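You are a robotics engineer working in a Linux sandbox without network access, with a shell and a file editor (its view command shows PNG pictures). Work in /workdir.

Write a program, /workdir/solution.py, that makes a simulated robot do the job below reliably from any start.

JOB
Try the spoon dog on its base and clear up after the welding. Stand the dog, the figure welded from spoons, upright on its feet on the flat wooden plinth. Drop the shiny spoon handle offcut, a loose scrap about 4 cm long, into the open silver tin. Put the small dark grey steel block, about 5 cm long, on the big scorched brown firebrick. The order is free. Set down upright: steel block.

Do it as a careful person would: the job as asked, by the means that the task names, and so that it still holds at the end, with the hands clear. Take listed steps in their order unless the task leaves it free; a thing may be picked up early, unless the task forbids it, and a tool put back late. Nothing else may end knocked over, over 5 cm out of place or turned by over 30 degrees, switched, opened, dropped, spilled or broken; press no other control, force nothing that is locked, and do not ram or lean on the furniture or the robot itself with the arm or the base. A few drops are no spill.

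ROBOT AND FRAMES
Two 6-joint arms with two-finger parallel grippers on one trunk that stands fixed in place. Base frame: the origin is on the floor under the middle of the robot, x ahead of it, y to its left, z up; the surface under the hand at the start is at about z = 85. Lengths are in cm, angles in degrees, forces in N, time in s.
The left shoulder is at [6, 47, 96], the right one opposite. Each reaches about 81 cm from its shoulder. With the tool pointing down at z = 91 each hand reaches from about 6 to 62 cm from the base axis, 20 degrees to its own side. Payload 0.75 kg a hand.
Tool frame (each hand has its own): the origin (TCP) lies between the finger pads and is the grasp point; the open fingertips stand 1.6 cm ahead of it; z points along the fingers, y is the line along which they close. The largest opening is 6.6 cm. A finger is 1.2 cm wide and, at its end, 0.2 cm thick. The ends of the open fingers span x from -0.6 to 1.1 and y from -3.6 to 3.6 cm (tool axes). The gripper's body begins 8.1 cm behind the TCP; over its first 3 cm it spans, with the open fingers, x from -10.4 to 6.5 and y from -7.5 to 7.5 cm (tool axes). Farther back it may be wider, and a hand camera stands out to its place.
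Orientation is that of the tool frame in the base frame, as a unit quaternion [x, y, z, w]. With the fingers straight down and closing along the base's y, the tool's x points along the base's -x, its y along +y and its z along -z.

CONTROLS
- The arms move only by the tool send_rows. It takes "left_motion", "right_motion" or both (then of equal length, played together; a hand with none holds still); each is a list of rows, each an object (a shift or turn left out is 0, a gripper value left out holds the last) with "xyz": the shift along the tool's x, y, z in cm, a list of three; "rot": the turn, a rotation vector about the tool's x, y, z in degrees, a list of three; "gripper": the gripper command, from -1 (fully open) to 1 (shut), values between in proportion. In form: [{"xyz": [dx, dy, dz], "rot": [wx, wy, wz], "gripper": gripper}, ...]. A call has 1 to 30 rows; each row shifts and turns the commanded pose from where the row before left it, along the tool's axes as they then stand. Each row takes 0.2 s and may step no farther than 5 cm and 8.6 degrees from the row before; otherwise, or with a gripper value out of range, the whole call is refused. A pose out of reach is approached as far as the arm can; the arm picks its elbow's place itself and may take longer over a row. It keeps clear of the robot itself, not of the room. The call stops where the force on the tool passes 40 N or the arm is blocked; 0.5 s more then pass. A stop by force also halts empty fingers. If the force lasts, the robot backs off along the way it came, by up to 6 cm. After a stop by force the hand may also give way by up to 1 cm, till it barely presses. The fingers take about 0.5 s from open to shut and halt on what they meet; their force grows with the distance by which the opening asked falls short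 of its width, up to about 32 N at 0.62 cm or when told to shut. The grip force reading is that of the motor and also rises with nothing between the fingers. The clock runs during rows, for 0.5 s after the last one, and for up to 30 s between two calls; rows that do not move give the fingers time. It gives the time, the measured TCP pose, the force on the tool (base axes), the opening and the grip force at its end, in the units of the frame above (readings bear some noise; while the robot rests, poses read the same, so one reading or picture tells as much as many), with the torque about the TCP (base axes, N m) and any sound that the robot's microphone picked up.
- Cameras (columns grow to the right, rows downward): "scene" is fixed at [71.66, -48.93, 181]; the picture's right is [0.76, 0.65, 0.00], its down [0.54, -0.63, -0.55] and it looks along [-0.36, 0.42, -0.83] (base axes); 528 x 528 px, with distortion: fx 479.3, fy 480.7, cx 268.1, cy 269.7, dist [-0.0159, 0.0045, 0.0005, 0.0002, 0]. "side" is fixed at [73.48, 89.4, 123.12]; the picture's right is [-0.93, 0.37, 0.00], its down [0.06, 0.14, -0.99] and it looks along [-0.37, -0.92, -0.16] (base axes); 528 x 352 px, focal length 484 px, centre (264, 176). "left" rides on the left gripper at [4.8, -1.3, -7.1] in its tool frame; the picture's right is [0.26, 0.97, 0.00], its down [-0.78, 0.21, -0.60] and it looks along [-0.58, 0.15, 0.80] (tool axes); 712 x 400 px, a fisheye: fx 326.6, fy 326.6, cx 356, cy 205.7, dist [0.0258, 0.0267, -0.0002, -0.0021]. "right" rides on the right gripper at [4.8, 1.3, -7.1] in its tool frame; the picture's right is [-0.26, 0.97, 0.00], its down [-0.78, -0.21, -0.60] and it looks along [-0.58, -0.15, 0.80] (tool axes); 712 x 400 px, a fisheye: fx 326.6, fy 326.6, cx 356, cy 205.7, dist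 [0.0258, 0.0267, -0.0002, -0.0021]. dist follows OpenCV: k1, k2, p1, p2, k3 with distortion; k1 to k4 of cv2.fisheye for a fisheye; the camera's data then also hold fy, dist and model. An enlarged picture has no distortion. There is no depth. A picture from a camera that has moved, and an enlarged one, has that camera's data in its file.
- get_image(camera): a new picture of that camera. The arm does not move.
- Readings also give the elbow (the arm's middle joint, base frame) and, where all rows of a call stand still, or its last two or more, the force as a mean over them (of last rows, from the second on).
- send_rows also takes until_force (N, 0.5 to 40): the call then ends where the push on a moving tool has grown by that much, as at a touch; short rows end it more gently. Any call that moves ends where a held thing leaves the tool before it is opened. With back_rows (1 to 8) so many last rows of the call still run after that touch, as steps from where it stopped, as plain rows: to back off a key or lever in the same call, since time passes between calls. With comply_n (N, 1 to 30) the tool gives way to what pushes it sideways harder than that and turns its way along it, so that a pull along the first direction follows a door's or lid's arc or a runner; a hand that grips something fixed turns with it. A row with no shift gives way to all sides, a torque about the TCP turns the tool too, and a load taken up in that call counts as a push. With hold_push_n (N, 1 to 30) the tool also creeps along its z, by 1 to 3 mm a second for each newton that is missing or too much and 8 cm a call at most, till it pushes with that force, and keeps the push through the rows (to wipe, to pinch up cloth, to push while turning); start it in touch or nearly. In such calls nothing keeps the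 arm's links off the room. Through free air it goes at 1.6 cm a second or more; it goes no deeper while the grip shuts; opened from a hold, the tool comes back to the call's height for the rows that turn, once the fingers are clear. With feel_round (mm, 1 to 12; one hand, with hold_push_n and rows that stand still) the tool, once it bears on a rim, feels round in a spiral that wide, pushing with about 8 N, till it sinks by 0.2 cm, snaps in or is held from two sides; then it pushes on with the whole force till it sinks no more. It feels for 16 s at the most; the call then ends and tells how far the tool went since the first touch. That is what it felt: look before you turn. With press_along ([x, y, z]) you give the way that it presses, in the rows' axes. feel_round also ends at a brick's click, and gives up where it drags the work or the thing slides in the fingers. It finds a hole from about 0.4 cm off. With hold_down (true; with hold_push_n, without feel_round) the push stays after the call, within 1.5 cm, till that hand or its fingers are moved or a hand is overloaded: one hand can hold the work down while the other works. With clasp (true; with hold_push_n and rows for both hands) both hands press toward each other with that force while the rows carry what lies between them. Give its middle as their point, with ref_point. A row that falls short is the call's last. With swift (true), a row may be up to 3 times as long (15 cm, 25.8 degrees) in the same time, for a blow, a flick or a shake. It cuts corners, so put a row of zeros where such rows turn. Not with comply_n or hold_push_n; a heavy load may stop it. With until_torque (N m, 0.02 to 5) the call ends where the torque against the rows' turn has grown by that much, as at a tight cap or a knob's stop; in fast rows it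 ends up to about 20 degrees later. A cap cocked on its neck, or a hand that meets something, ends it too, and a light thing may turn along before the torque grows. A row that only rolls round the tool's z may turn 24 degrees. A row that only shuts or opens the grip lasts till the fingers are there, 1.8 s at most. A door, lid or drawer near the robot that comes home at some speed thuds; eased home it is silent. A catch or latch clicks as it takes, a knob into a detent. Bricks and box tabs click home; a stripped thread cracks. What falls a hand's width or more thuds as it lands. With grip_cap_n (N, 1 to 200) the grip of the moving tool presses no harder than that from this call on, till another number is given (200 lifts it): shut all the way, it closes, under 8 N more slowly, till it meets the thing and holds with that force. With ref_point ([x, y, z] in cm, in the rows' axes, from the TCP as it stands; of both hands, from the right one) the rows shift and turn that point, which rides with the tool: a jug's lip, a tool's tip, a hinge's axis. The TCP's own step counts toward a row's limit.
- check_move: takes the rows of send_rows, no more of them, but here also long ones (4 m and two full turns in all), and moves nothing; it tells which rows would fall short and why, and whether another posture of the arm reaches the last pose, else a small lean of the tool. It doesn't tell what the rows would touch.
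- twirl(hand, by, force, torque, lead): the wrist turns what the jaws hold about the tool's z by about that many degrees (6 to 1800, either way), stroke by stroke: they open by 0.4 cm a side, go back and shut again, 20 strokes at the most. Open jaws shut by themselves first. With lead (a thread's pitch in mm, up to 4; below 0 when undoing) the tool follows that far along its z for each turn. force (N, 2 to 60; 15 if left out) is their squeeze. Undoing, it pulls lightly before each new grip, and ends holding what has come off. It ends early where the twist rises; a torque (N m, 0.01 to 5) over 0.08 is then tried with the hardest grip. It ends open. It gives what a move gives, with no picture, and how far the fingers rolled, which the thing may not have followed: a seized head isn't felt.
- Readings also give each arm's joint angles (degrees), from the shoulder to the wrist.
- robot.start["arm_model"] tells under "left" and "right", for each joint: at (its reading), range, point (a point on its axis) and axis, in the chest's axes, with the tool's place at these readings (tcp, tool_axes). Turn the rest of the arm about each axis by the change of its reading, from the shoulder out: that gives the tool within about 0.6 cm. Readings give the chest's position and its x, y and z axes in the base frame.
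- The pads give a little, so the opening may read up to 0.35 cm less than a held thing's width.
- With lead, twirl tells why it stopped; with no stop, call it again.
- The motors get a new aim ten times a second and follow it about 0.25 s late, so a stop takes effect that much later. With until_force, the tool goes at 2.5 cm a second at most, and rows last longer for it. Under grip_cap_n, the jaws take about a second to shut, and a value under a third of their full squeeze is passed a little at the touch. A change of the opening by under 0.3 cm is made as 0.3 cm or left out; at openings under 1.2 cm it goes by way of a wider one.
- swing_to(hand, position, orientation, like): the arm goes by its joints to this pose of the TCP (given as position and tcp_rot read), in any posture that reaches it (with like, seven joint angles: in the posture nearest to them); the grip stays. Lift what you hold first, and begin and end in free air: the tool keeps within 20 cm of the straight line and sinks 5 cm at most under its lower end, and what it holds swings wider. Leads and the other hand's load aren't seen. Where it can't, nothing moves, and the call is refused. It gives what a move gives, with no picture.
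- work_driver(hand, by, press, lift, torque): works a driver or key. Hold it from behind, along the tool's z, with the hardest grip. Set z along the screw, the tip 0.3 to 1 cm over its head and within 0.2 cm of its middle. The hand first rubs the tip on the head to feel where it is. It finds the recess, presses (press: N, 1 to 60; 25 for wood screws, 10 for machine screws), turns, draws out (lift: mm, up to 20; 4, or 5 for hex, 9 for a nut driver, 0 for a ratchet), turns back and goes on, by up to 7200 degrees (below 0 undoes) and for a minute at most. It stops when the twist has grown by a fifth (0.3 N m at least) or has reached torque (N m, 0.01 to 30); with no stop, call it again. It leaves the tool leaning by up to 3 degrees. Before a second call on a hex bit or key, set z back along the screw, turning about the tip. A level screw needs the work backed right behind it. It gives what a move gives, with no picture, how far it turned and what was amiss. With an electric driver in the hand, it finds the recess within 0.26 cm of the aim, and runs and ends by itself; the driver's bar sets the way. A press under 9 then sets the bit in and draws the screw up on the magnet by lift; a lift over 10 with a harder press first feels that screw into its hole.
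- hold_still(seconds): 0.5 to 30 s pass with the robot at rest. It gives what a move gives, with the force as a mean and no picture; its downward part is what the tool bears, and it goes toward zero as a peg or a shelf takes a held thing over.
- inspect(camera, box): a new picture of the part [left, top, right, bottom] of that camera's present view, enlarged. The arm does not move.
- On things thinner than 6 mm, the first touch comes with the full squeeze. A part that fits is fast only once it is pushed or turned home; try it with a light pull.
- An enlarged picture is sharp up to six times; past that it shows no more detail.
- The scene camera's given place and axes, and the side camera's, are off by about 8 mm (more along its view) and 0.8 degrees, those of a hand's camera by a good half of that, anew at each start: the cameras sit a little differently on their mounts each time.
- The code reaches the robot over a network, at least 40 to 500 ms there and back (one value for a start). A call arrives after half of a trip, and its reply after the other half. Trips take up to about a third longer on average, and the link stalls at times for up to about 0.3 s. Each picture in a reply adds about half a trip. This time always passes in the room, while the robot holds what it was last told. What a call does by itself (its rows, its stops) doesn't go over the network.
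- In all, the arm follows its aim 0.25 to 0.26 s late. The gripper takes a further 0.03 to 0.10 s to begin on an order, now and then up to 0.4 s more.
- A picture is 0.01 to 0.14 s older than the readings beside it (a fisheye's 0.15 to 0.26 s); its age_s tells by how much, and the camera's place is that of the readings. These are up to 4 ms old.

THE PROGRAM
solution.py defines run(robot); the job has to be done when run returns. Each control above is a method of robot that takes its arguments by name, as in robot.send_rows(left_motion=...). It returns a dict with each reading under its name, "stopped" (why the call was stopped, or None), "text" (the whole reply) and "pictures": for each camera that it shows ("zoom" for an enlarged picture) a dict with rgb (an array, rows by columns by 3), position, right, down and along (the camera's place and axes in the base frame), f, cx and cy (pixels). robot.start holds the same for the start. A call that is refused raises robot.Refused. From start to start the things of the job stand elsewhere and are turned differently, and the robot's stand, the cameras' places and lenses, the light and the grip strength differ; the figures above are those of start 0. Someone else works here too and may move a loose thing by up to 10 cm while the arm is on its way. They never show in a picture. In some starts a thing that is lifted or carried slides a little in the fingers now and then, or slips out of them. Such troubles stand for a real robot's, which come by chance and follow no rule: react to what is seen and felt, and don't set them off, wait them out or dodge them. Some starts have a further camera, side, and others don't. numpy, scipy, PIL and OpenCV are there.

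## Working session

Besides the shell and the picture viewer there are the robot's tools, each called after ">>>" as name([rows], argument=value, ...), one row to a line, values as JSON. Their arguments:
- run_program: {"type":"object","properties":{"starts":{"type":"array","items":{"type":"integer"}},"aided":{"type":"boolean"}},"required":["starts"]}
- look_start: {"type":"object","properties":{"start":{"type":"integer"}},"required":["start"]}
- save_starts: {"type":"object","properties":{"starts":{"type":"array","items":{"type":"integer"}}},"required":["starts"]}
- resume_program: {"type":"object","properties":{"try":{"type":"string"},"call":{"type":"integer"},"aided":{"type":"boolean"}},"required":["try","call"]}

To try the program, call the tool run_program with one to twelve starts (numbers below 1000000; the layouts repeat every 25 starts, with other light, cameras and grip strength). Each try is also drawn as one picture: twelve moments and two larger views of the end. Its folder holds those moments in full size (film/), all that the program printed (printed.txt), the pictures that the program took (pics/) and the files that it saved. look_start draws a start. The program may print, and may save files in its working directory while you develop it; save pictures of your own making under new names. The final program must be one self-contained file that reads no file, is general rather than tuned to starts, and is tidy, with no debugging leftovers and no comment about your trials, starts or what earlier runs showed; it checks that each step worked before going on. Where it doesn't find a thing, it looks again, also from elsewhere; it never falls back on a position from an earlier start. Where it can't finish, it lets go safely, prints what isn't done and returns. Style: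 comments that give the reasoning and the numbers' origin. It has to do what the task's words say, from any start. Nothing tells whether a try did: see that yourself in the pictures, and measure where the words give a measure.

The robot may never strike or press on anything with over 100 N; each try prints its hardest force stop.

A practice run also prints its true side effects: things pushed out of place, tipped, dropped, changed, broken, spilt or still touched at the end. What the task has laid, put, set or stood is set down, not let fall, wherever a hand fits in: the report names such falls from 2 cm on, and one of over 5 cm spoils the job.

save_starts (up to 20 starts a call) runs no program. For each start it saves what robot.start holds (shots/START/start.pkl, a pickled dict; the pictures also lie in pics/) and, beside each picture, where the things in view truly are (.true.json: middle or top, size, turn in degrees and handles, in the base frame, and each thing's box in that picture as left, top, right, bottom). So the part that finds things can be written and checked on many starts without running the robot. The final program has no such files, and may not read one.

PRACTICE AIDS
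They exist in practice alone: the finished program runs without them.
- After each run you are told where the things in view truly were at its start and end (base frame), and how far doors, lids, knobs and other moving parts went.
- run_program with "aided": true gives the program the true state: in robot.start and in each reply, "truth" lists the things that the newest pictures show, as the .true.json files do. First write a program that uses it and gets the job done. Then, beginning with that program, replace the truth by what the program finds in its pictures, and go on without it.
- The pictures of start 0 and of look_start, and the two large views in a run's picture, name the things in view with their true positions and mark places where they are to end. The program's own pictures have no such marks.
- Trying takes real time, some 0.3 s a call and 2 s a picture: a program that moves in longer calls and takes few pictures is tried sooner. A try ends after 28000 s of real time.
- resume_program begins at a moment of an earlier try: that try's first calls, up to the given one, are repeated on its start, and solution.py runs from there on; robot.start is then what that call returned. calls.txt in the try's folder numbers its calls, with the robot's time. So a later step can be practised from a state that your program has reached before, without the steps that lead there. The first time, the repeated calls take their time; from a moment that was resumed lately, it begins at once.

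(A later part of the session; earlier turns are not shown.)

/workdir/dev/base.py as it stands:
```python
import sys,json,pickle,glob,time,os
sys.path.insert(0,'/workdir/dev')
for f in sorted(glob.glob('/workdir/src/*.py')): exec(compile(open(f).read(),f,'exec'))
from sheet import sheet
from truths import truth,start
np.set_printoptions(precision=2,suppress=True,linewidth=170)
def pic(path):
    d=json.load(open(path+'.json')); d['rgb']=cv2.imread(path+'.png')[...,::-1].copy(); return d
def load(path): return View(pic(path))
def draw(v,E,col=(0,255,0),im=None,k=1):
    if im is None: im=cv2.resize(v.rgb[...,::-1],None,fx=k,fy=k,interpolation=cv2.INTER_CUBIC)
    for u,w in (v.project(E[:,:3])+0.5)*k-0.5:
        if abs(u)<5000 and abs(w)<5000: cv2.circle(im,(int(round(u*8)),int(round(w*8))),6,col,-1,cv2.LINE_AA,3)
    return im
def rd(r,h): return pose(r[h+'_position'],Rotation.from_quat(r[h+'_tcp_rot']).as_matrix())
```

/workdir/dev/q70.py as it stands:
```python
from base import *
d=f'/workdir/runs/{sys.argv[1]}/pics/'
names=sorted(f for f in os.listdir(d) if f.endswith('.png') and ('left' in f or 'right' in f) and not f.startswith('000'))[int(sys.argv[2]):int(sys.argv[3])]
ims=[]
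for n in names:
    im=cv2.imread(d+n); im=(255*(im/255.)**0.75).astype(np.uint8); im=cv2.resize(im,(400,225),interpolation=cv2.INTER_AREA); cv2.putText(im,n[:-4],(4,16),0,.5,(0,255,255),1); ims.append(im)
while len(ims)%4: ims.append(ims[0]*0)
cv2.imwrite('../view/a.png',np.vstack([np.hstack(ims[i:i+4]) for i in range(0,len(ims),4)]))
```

View /workdir/view/a.png

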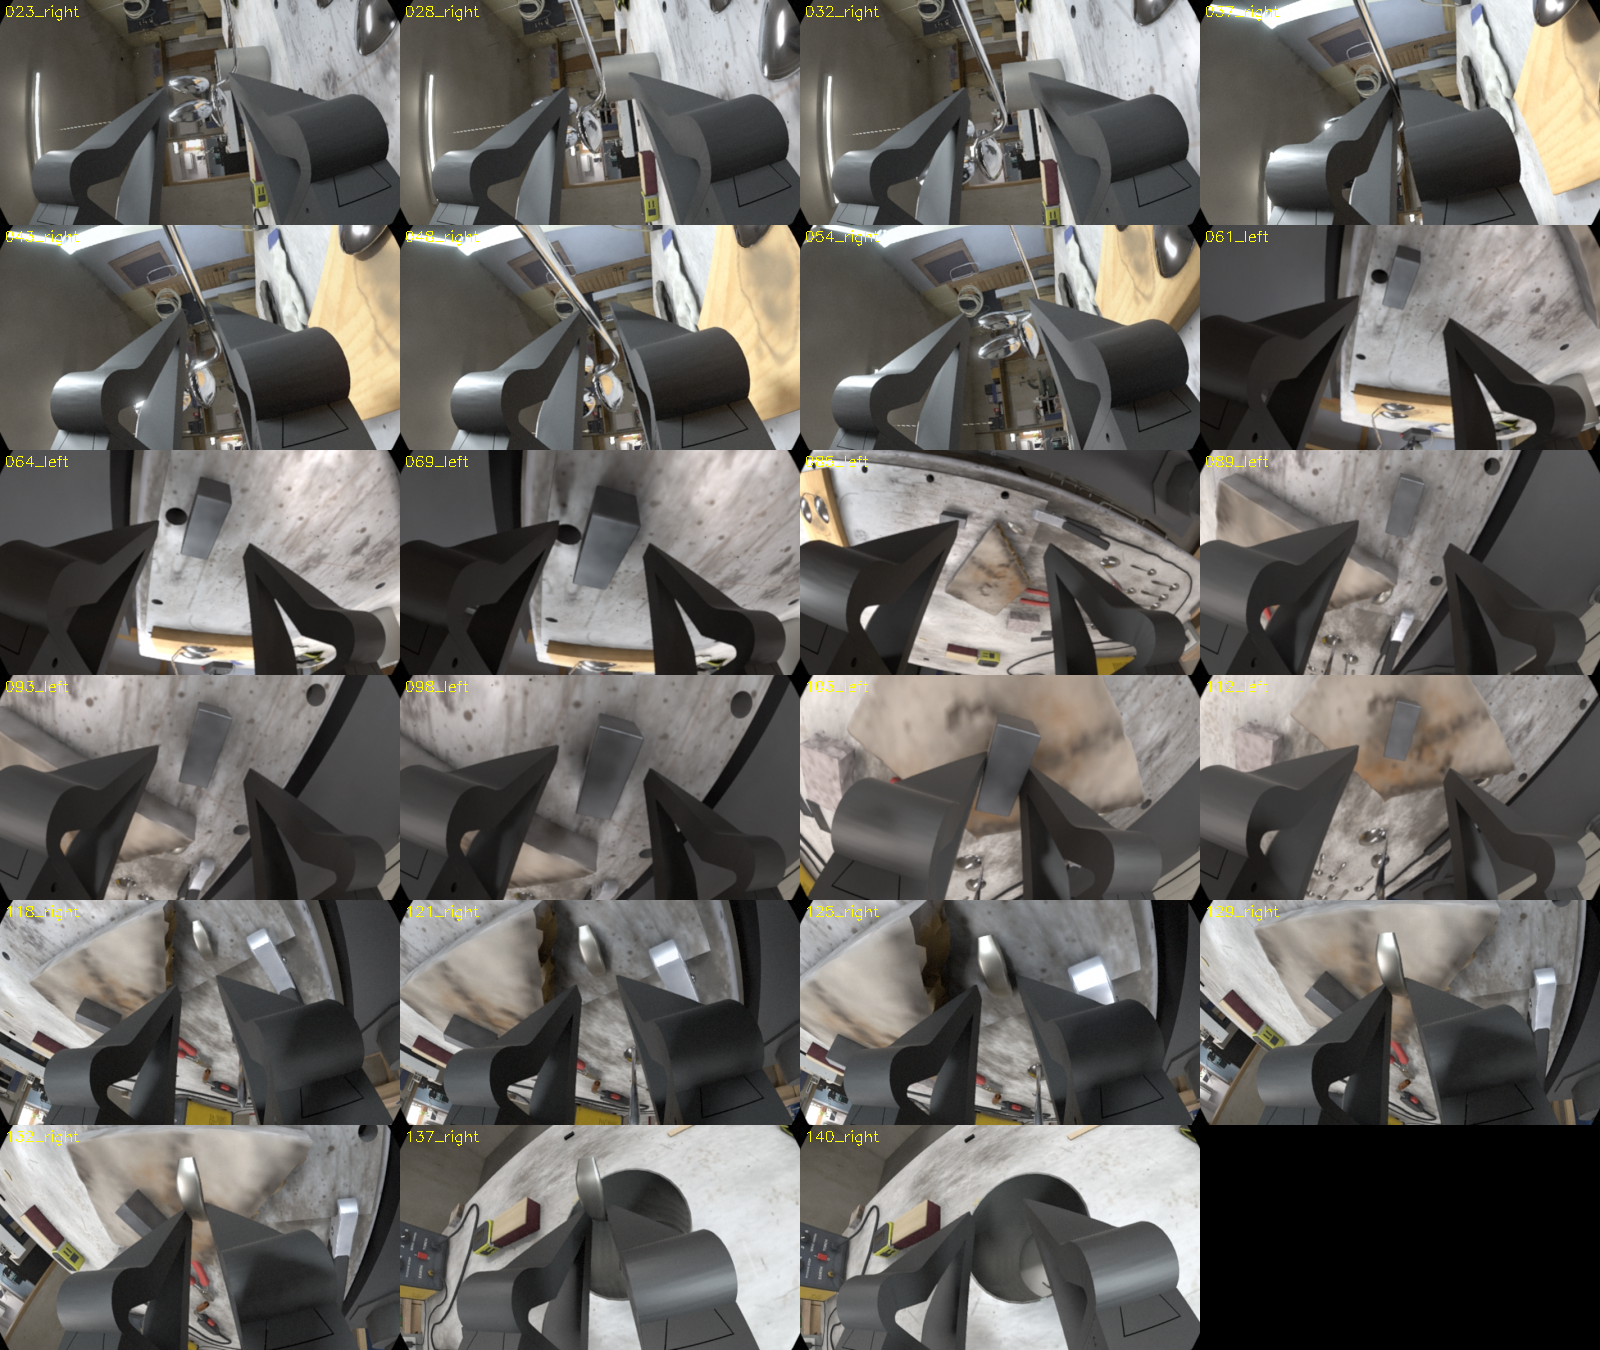

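```bash
cd /workdir/dev && python3 q70.py 057_start1042 2 26 && cp ../view/a.png ../view/b.png && python3 q70.py 057_start1044 2 38
```

```text
(no output)
```

View /workdir/view/b.png

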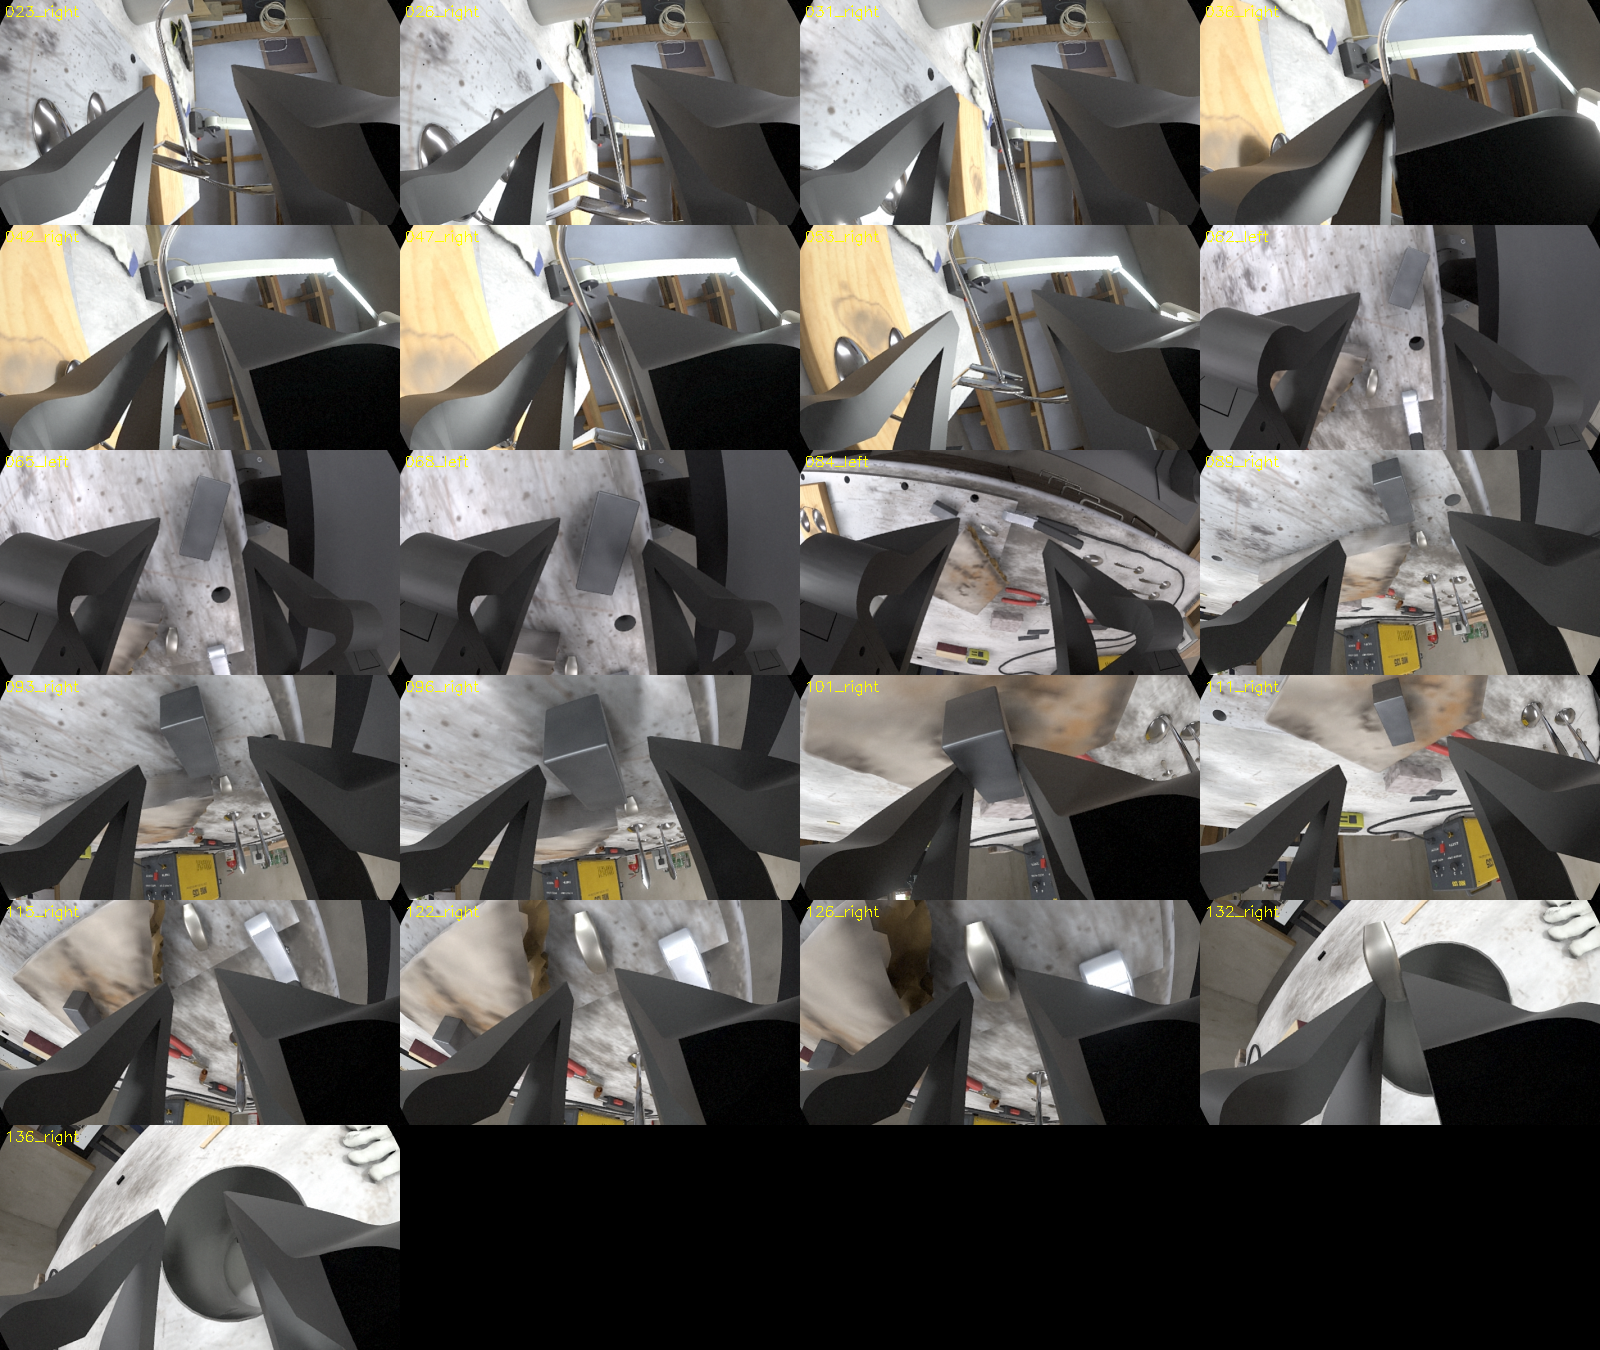

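View /workdir/view/a.png

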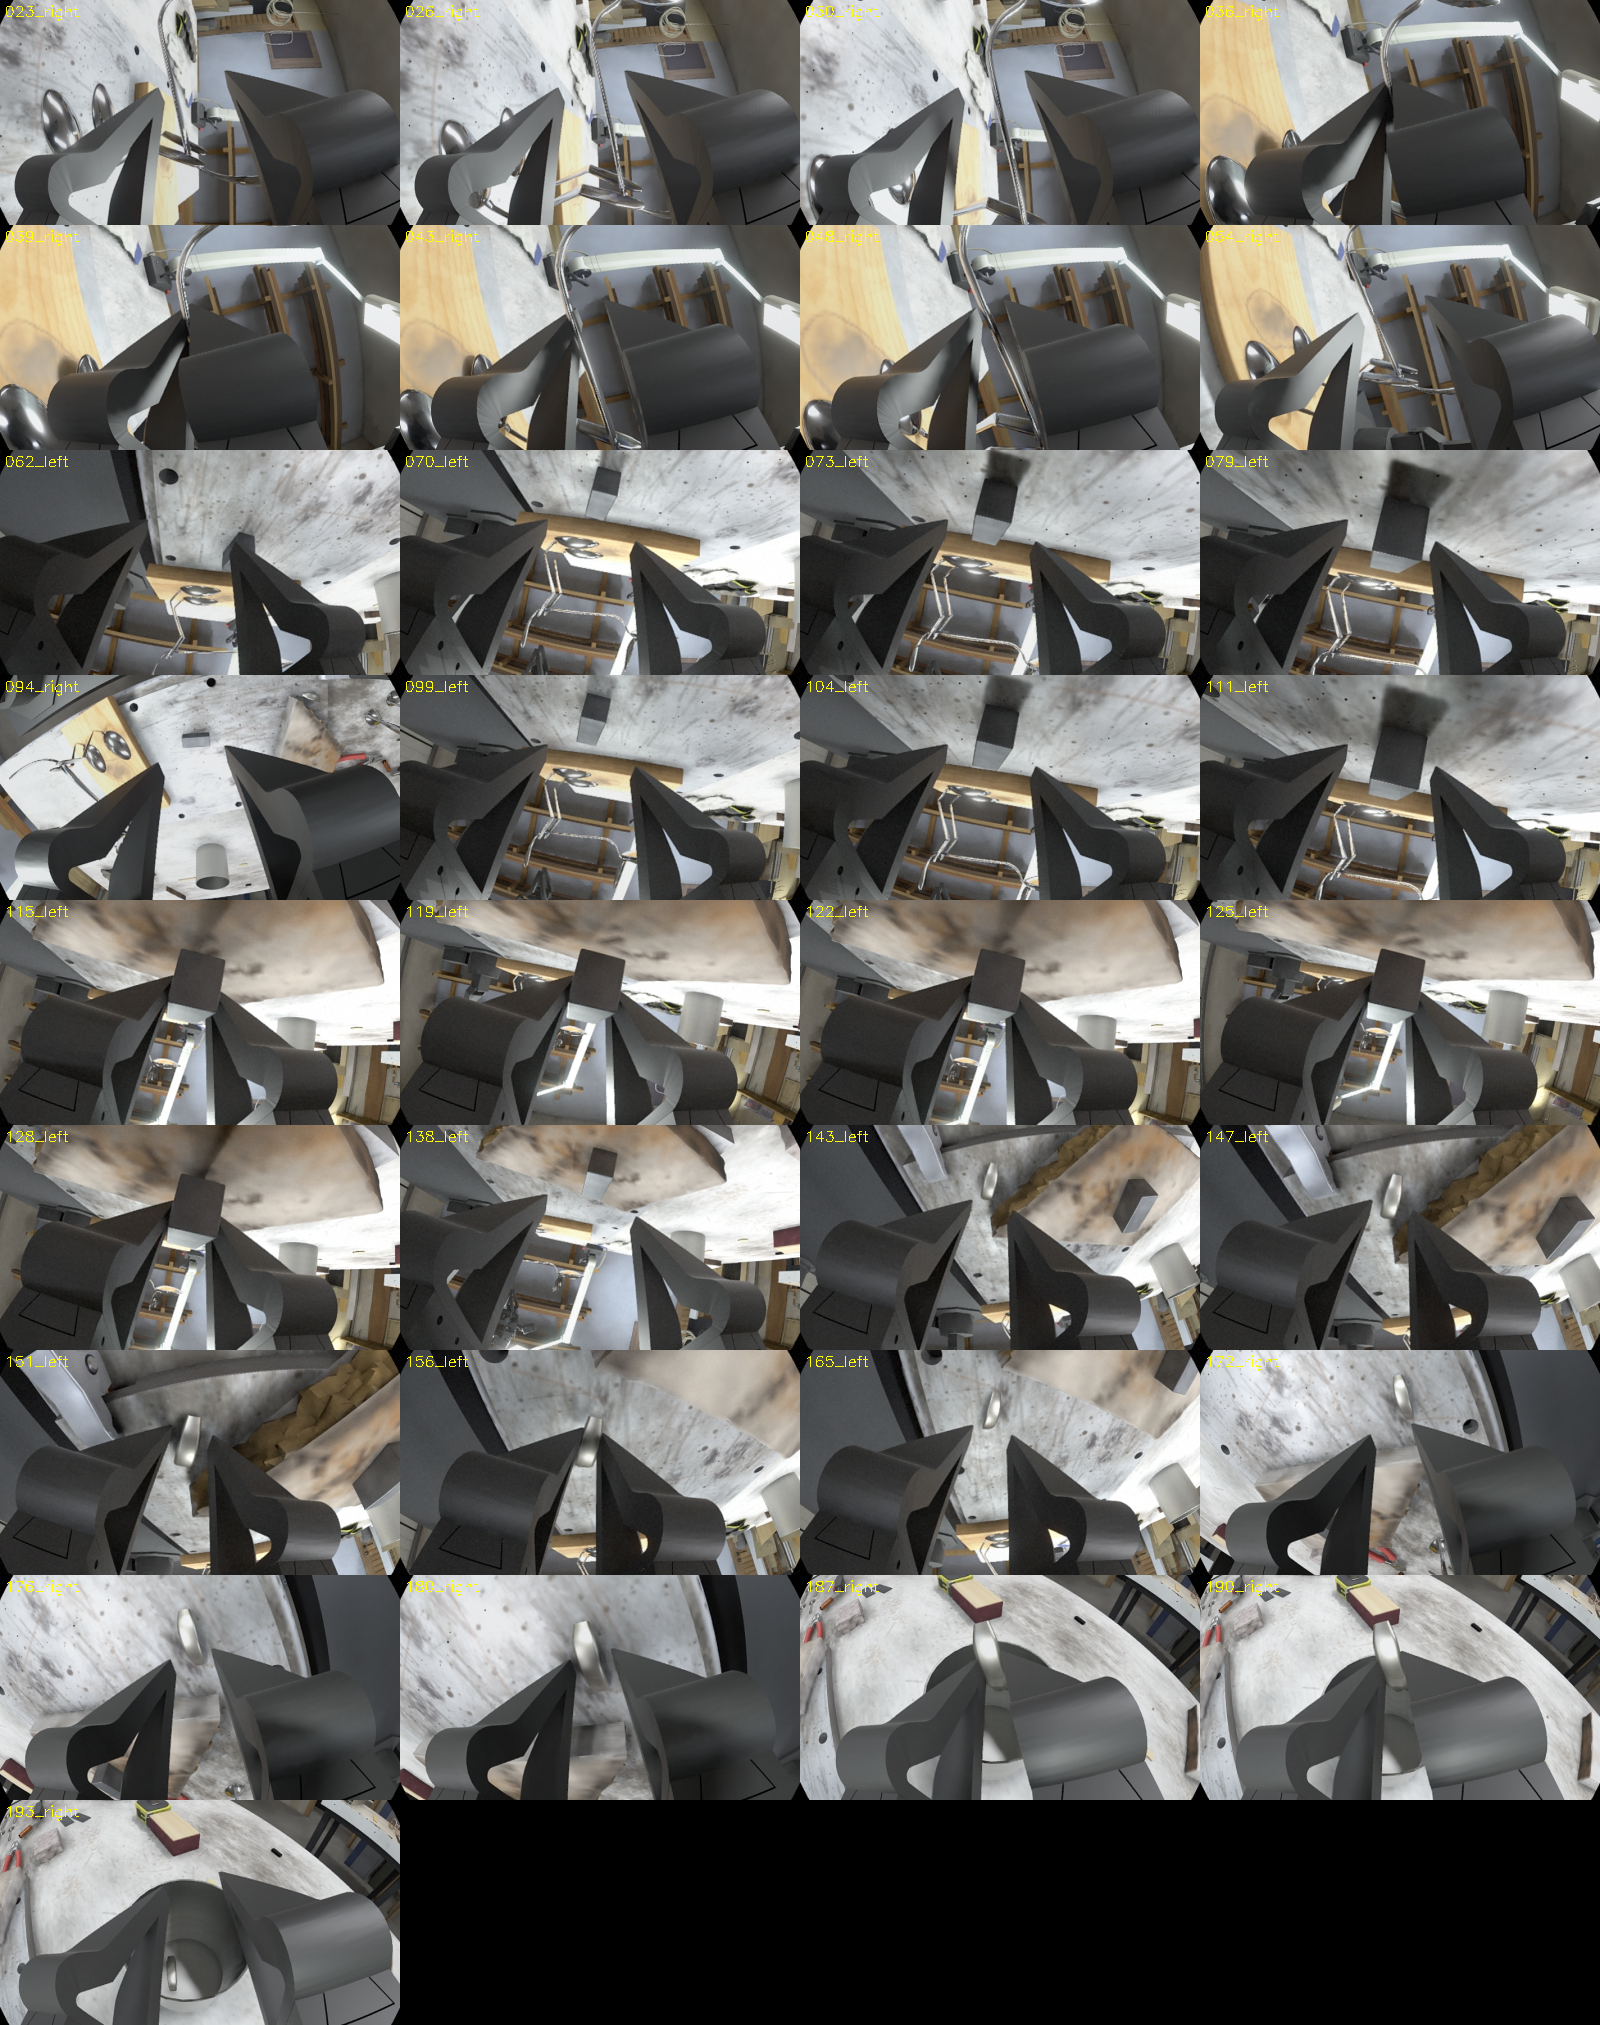

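```bash
cd /workdir; cmp solution.py /tmp/solution_v7.py
```

```text
(no output)
```

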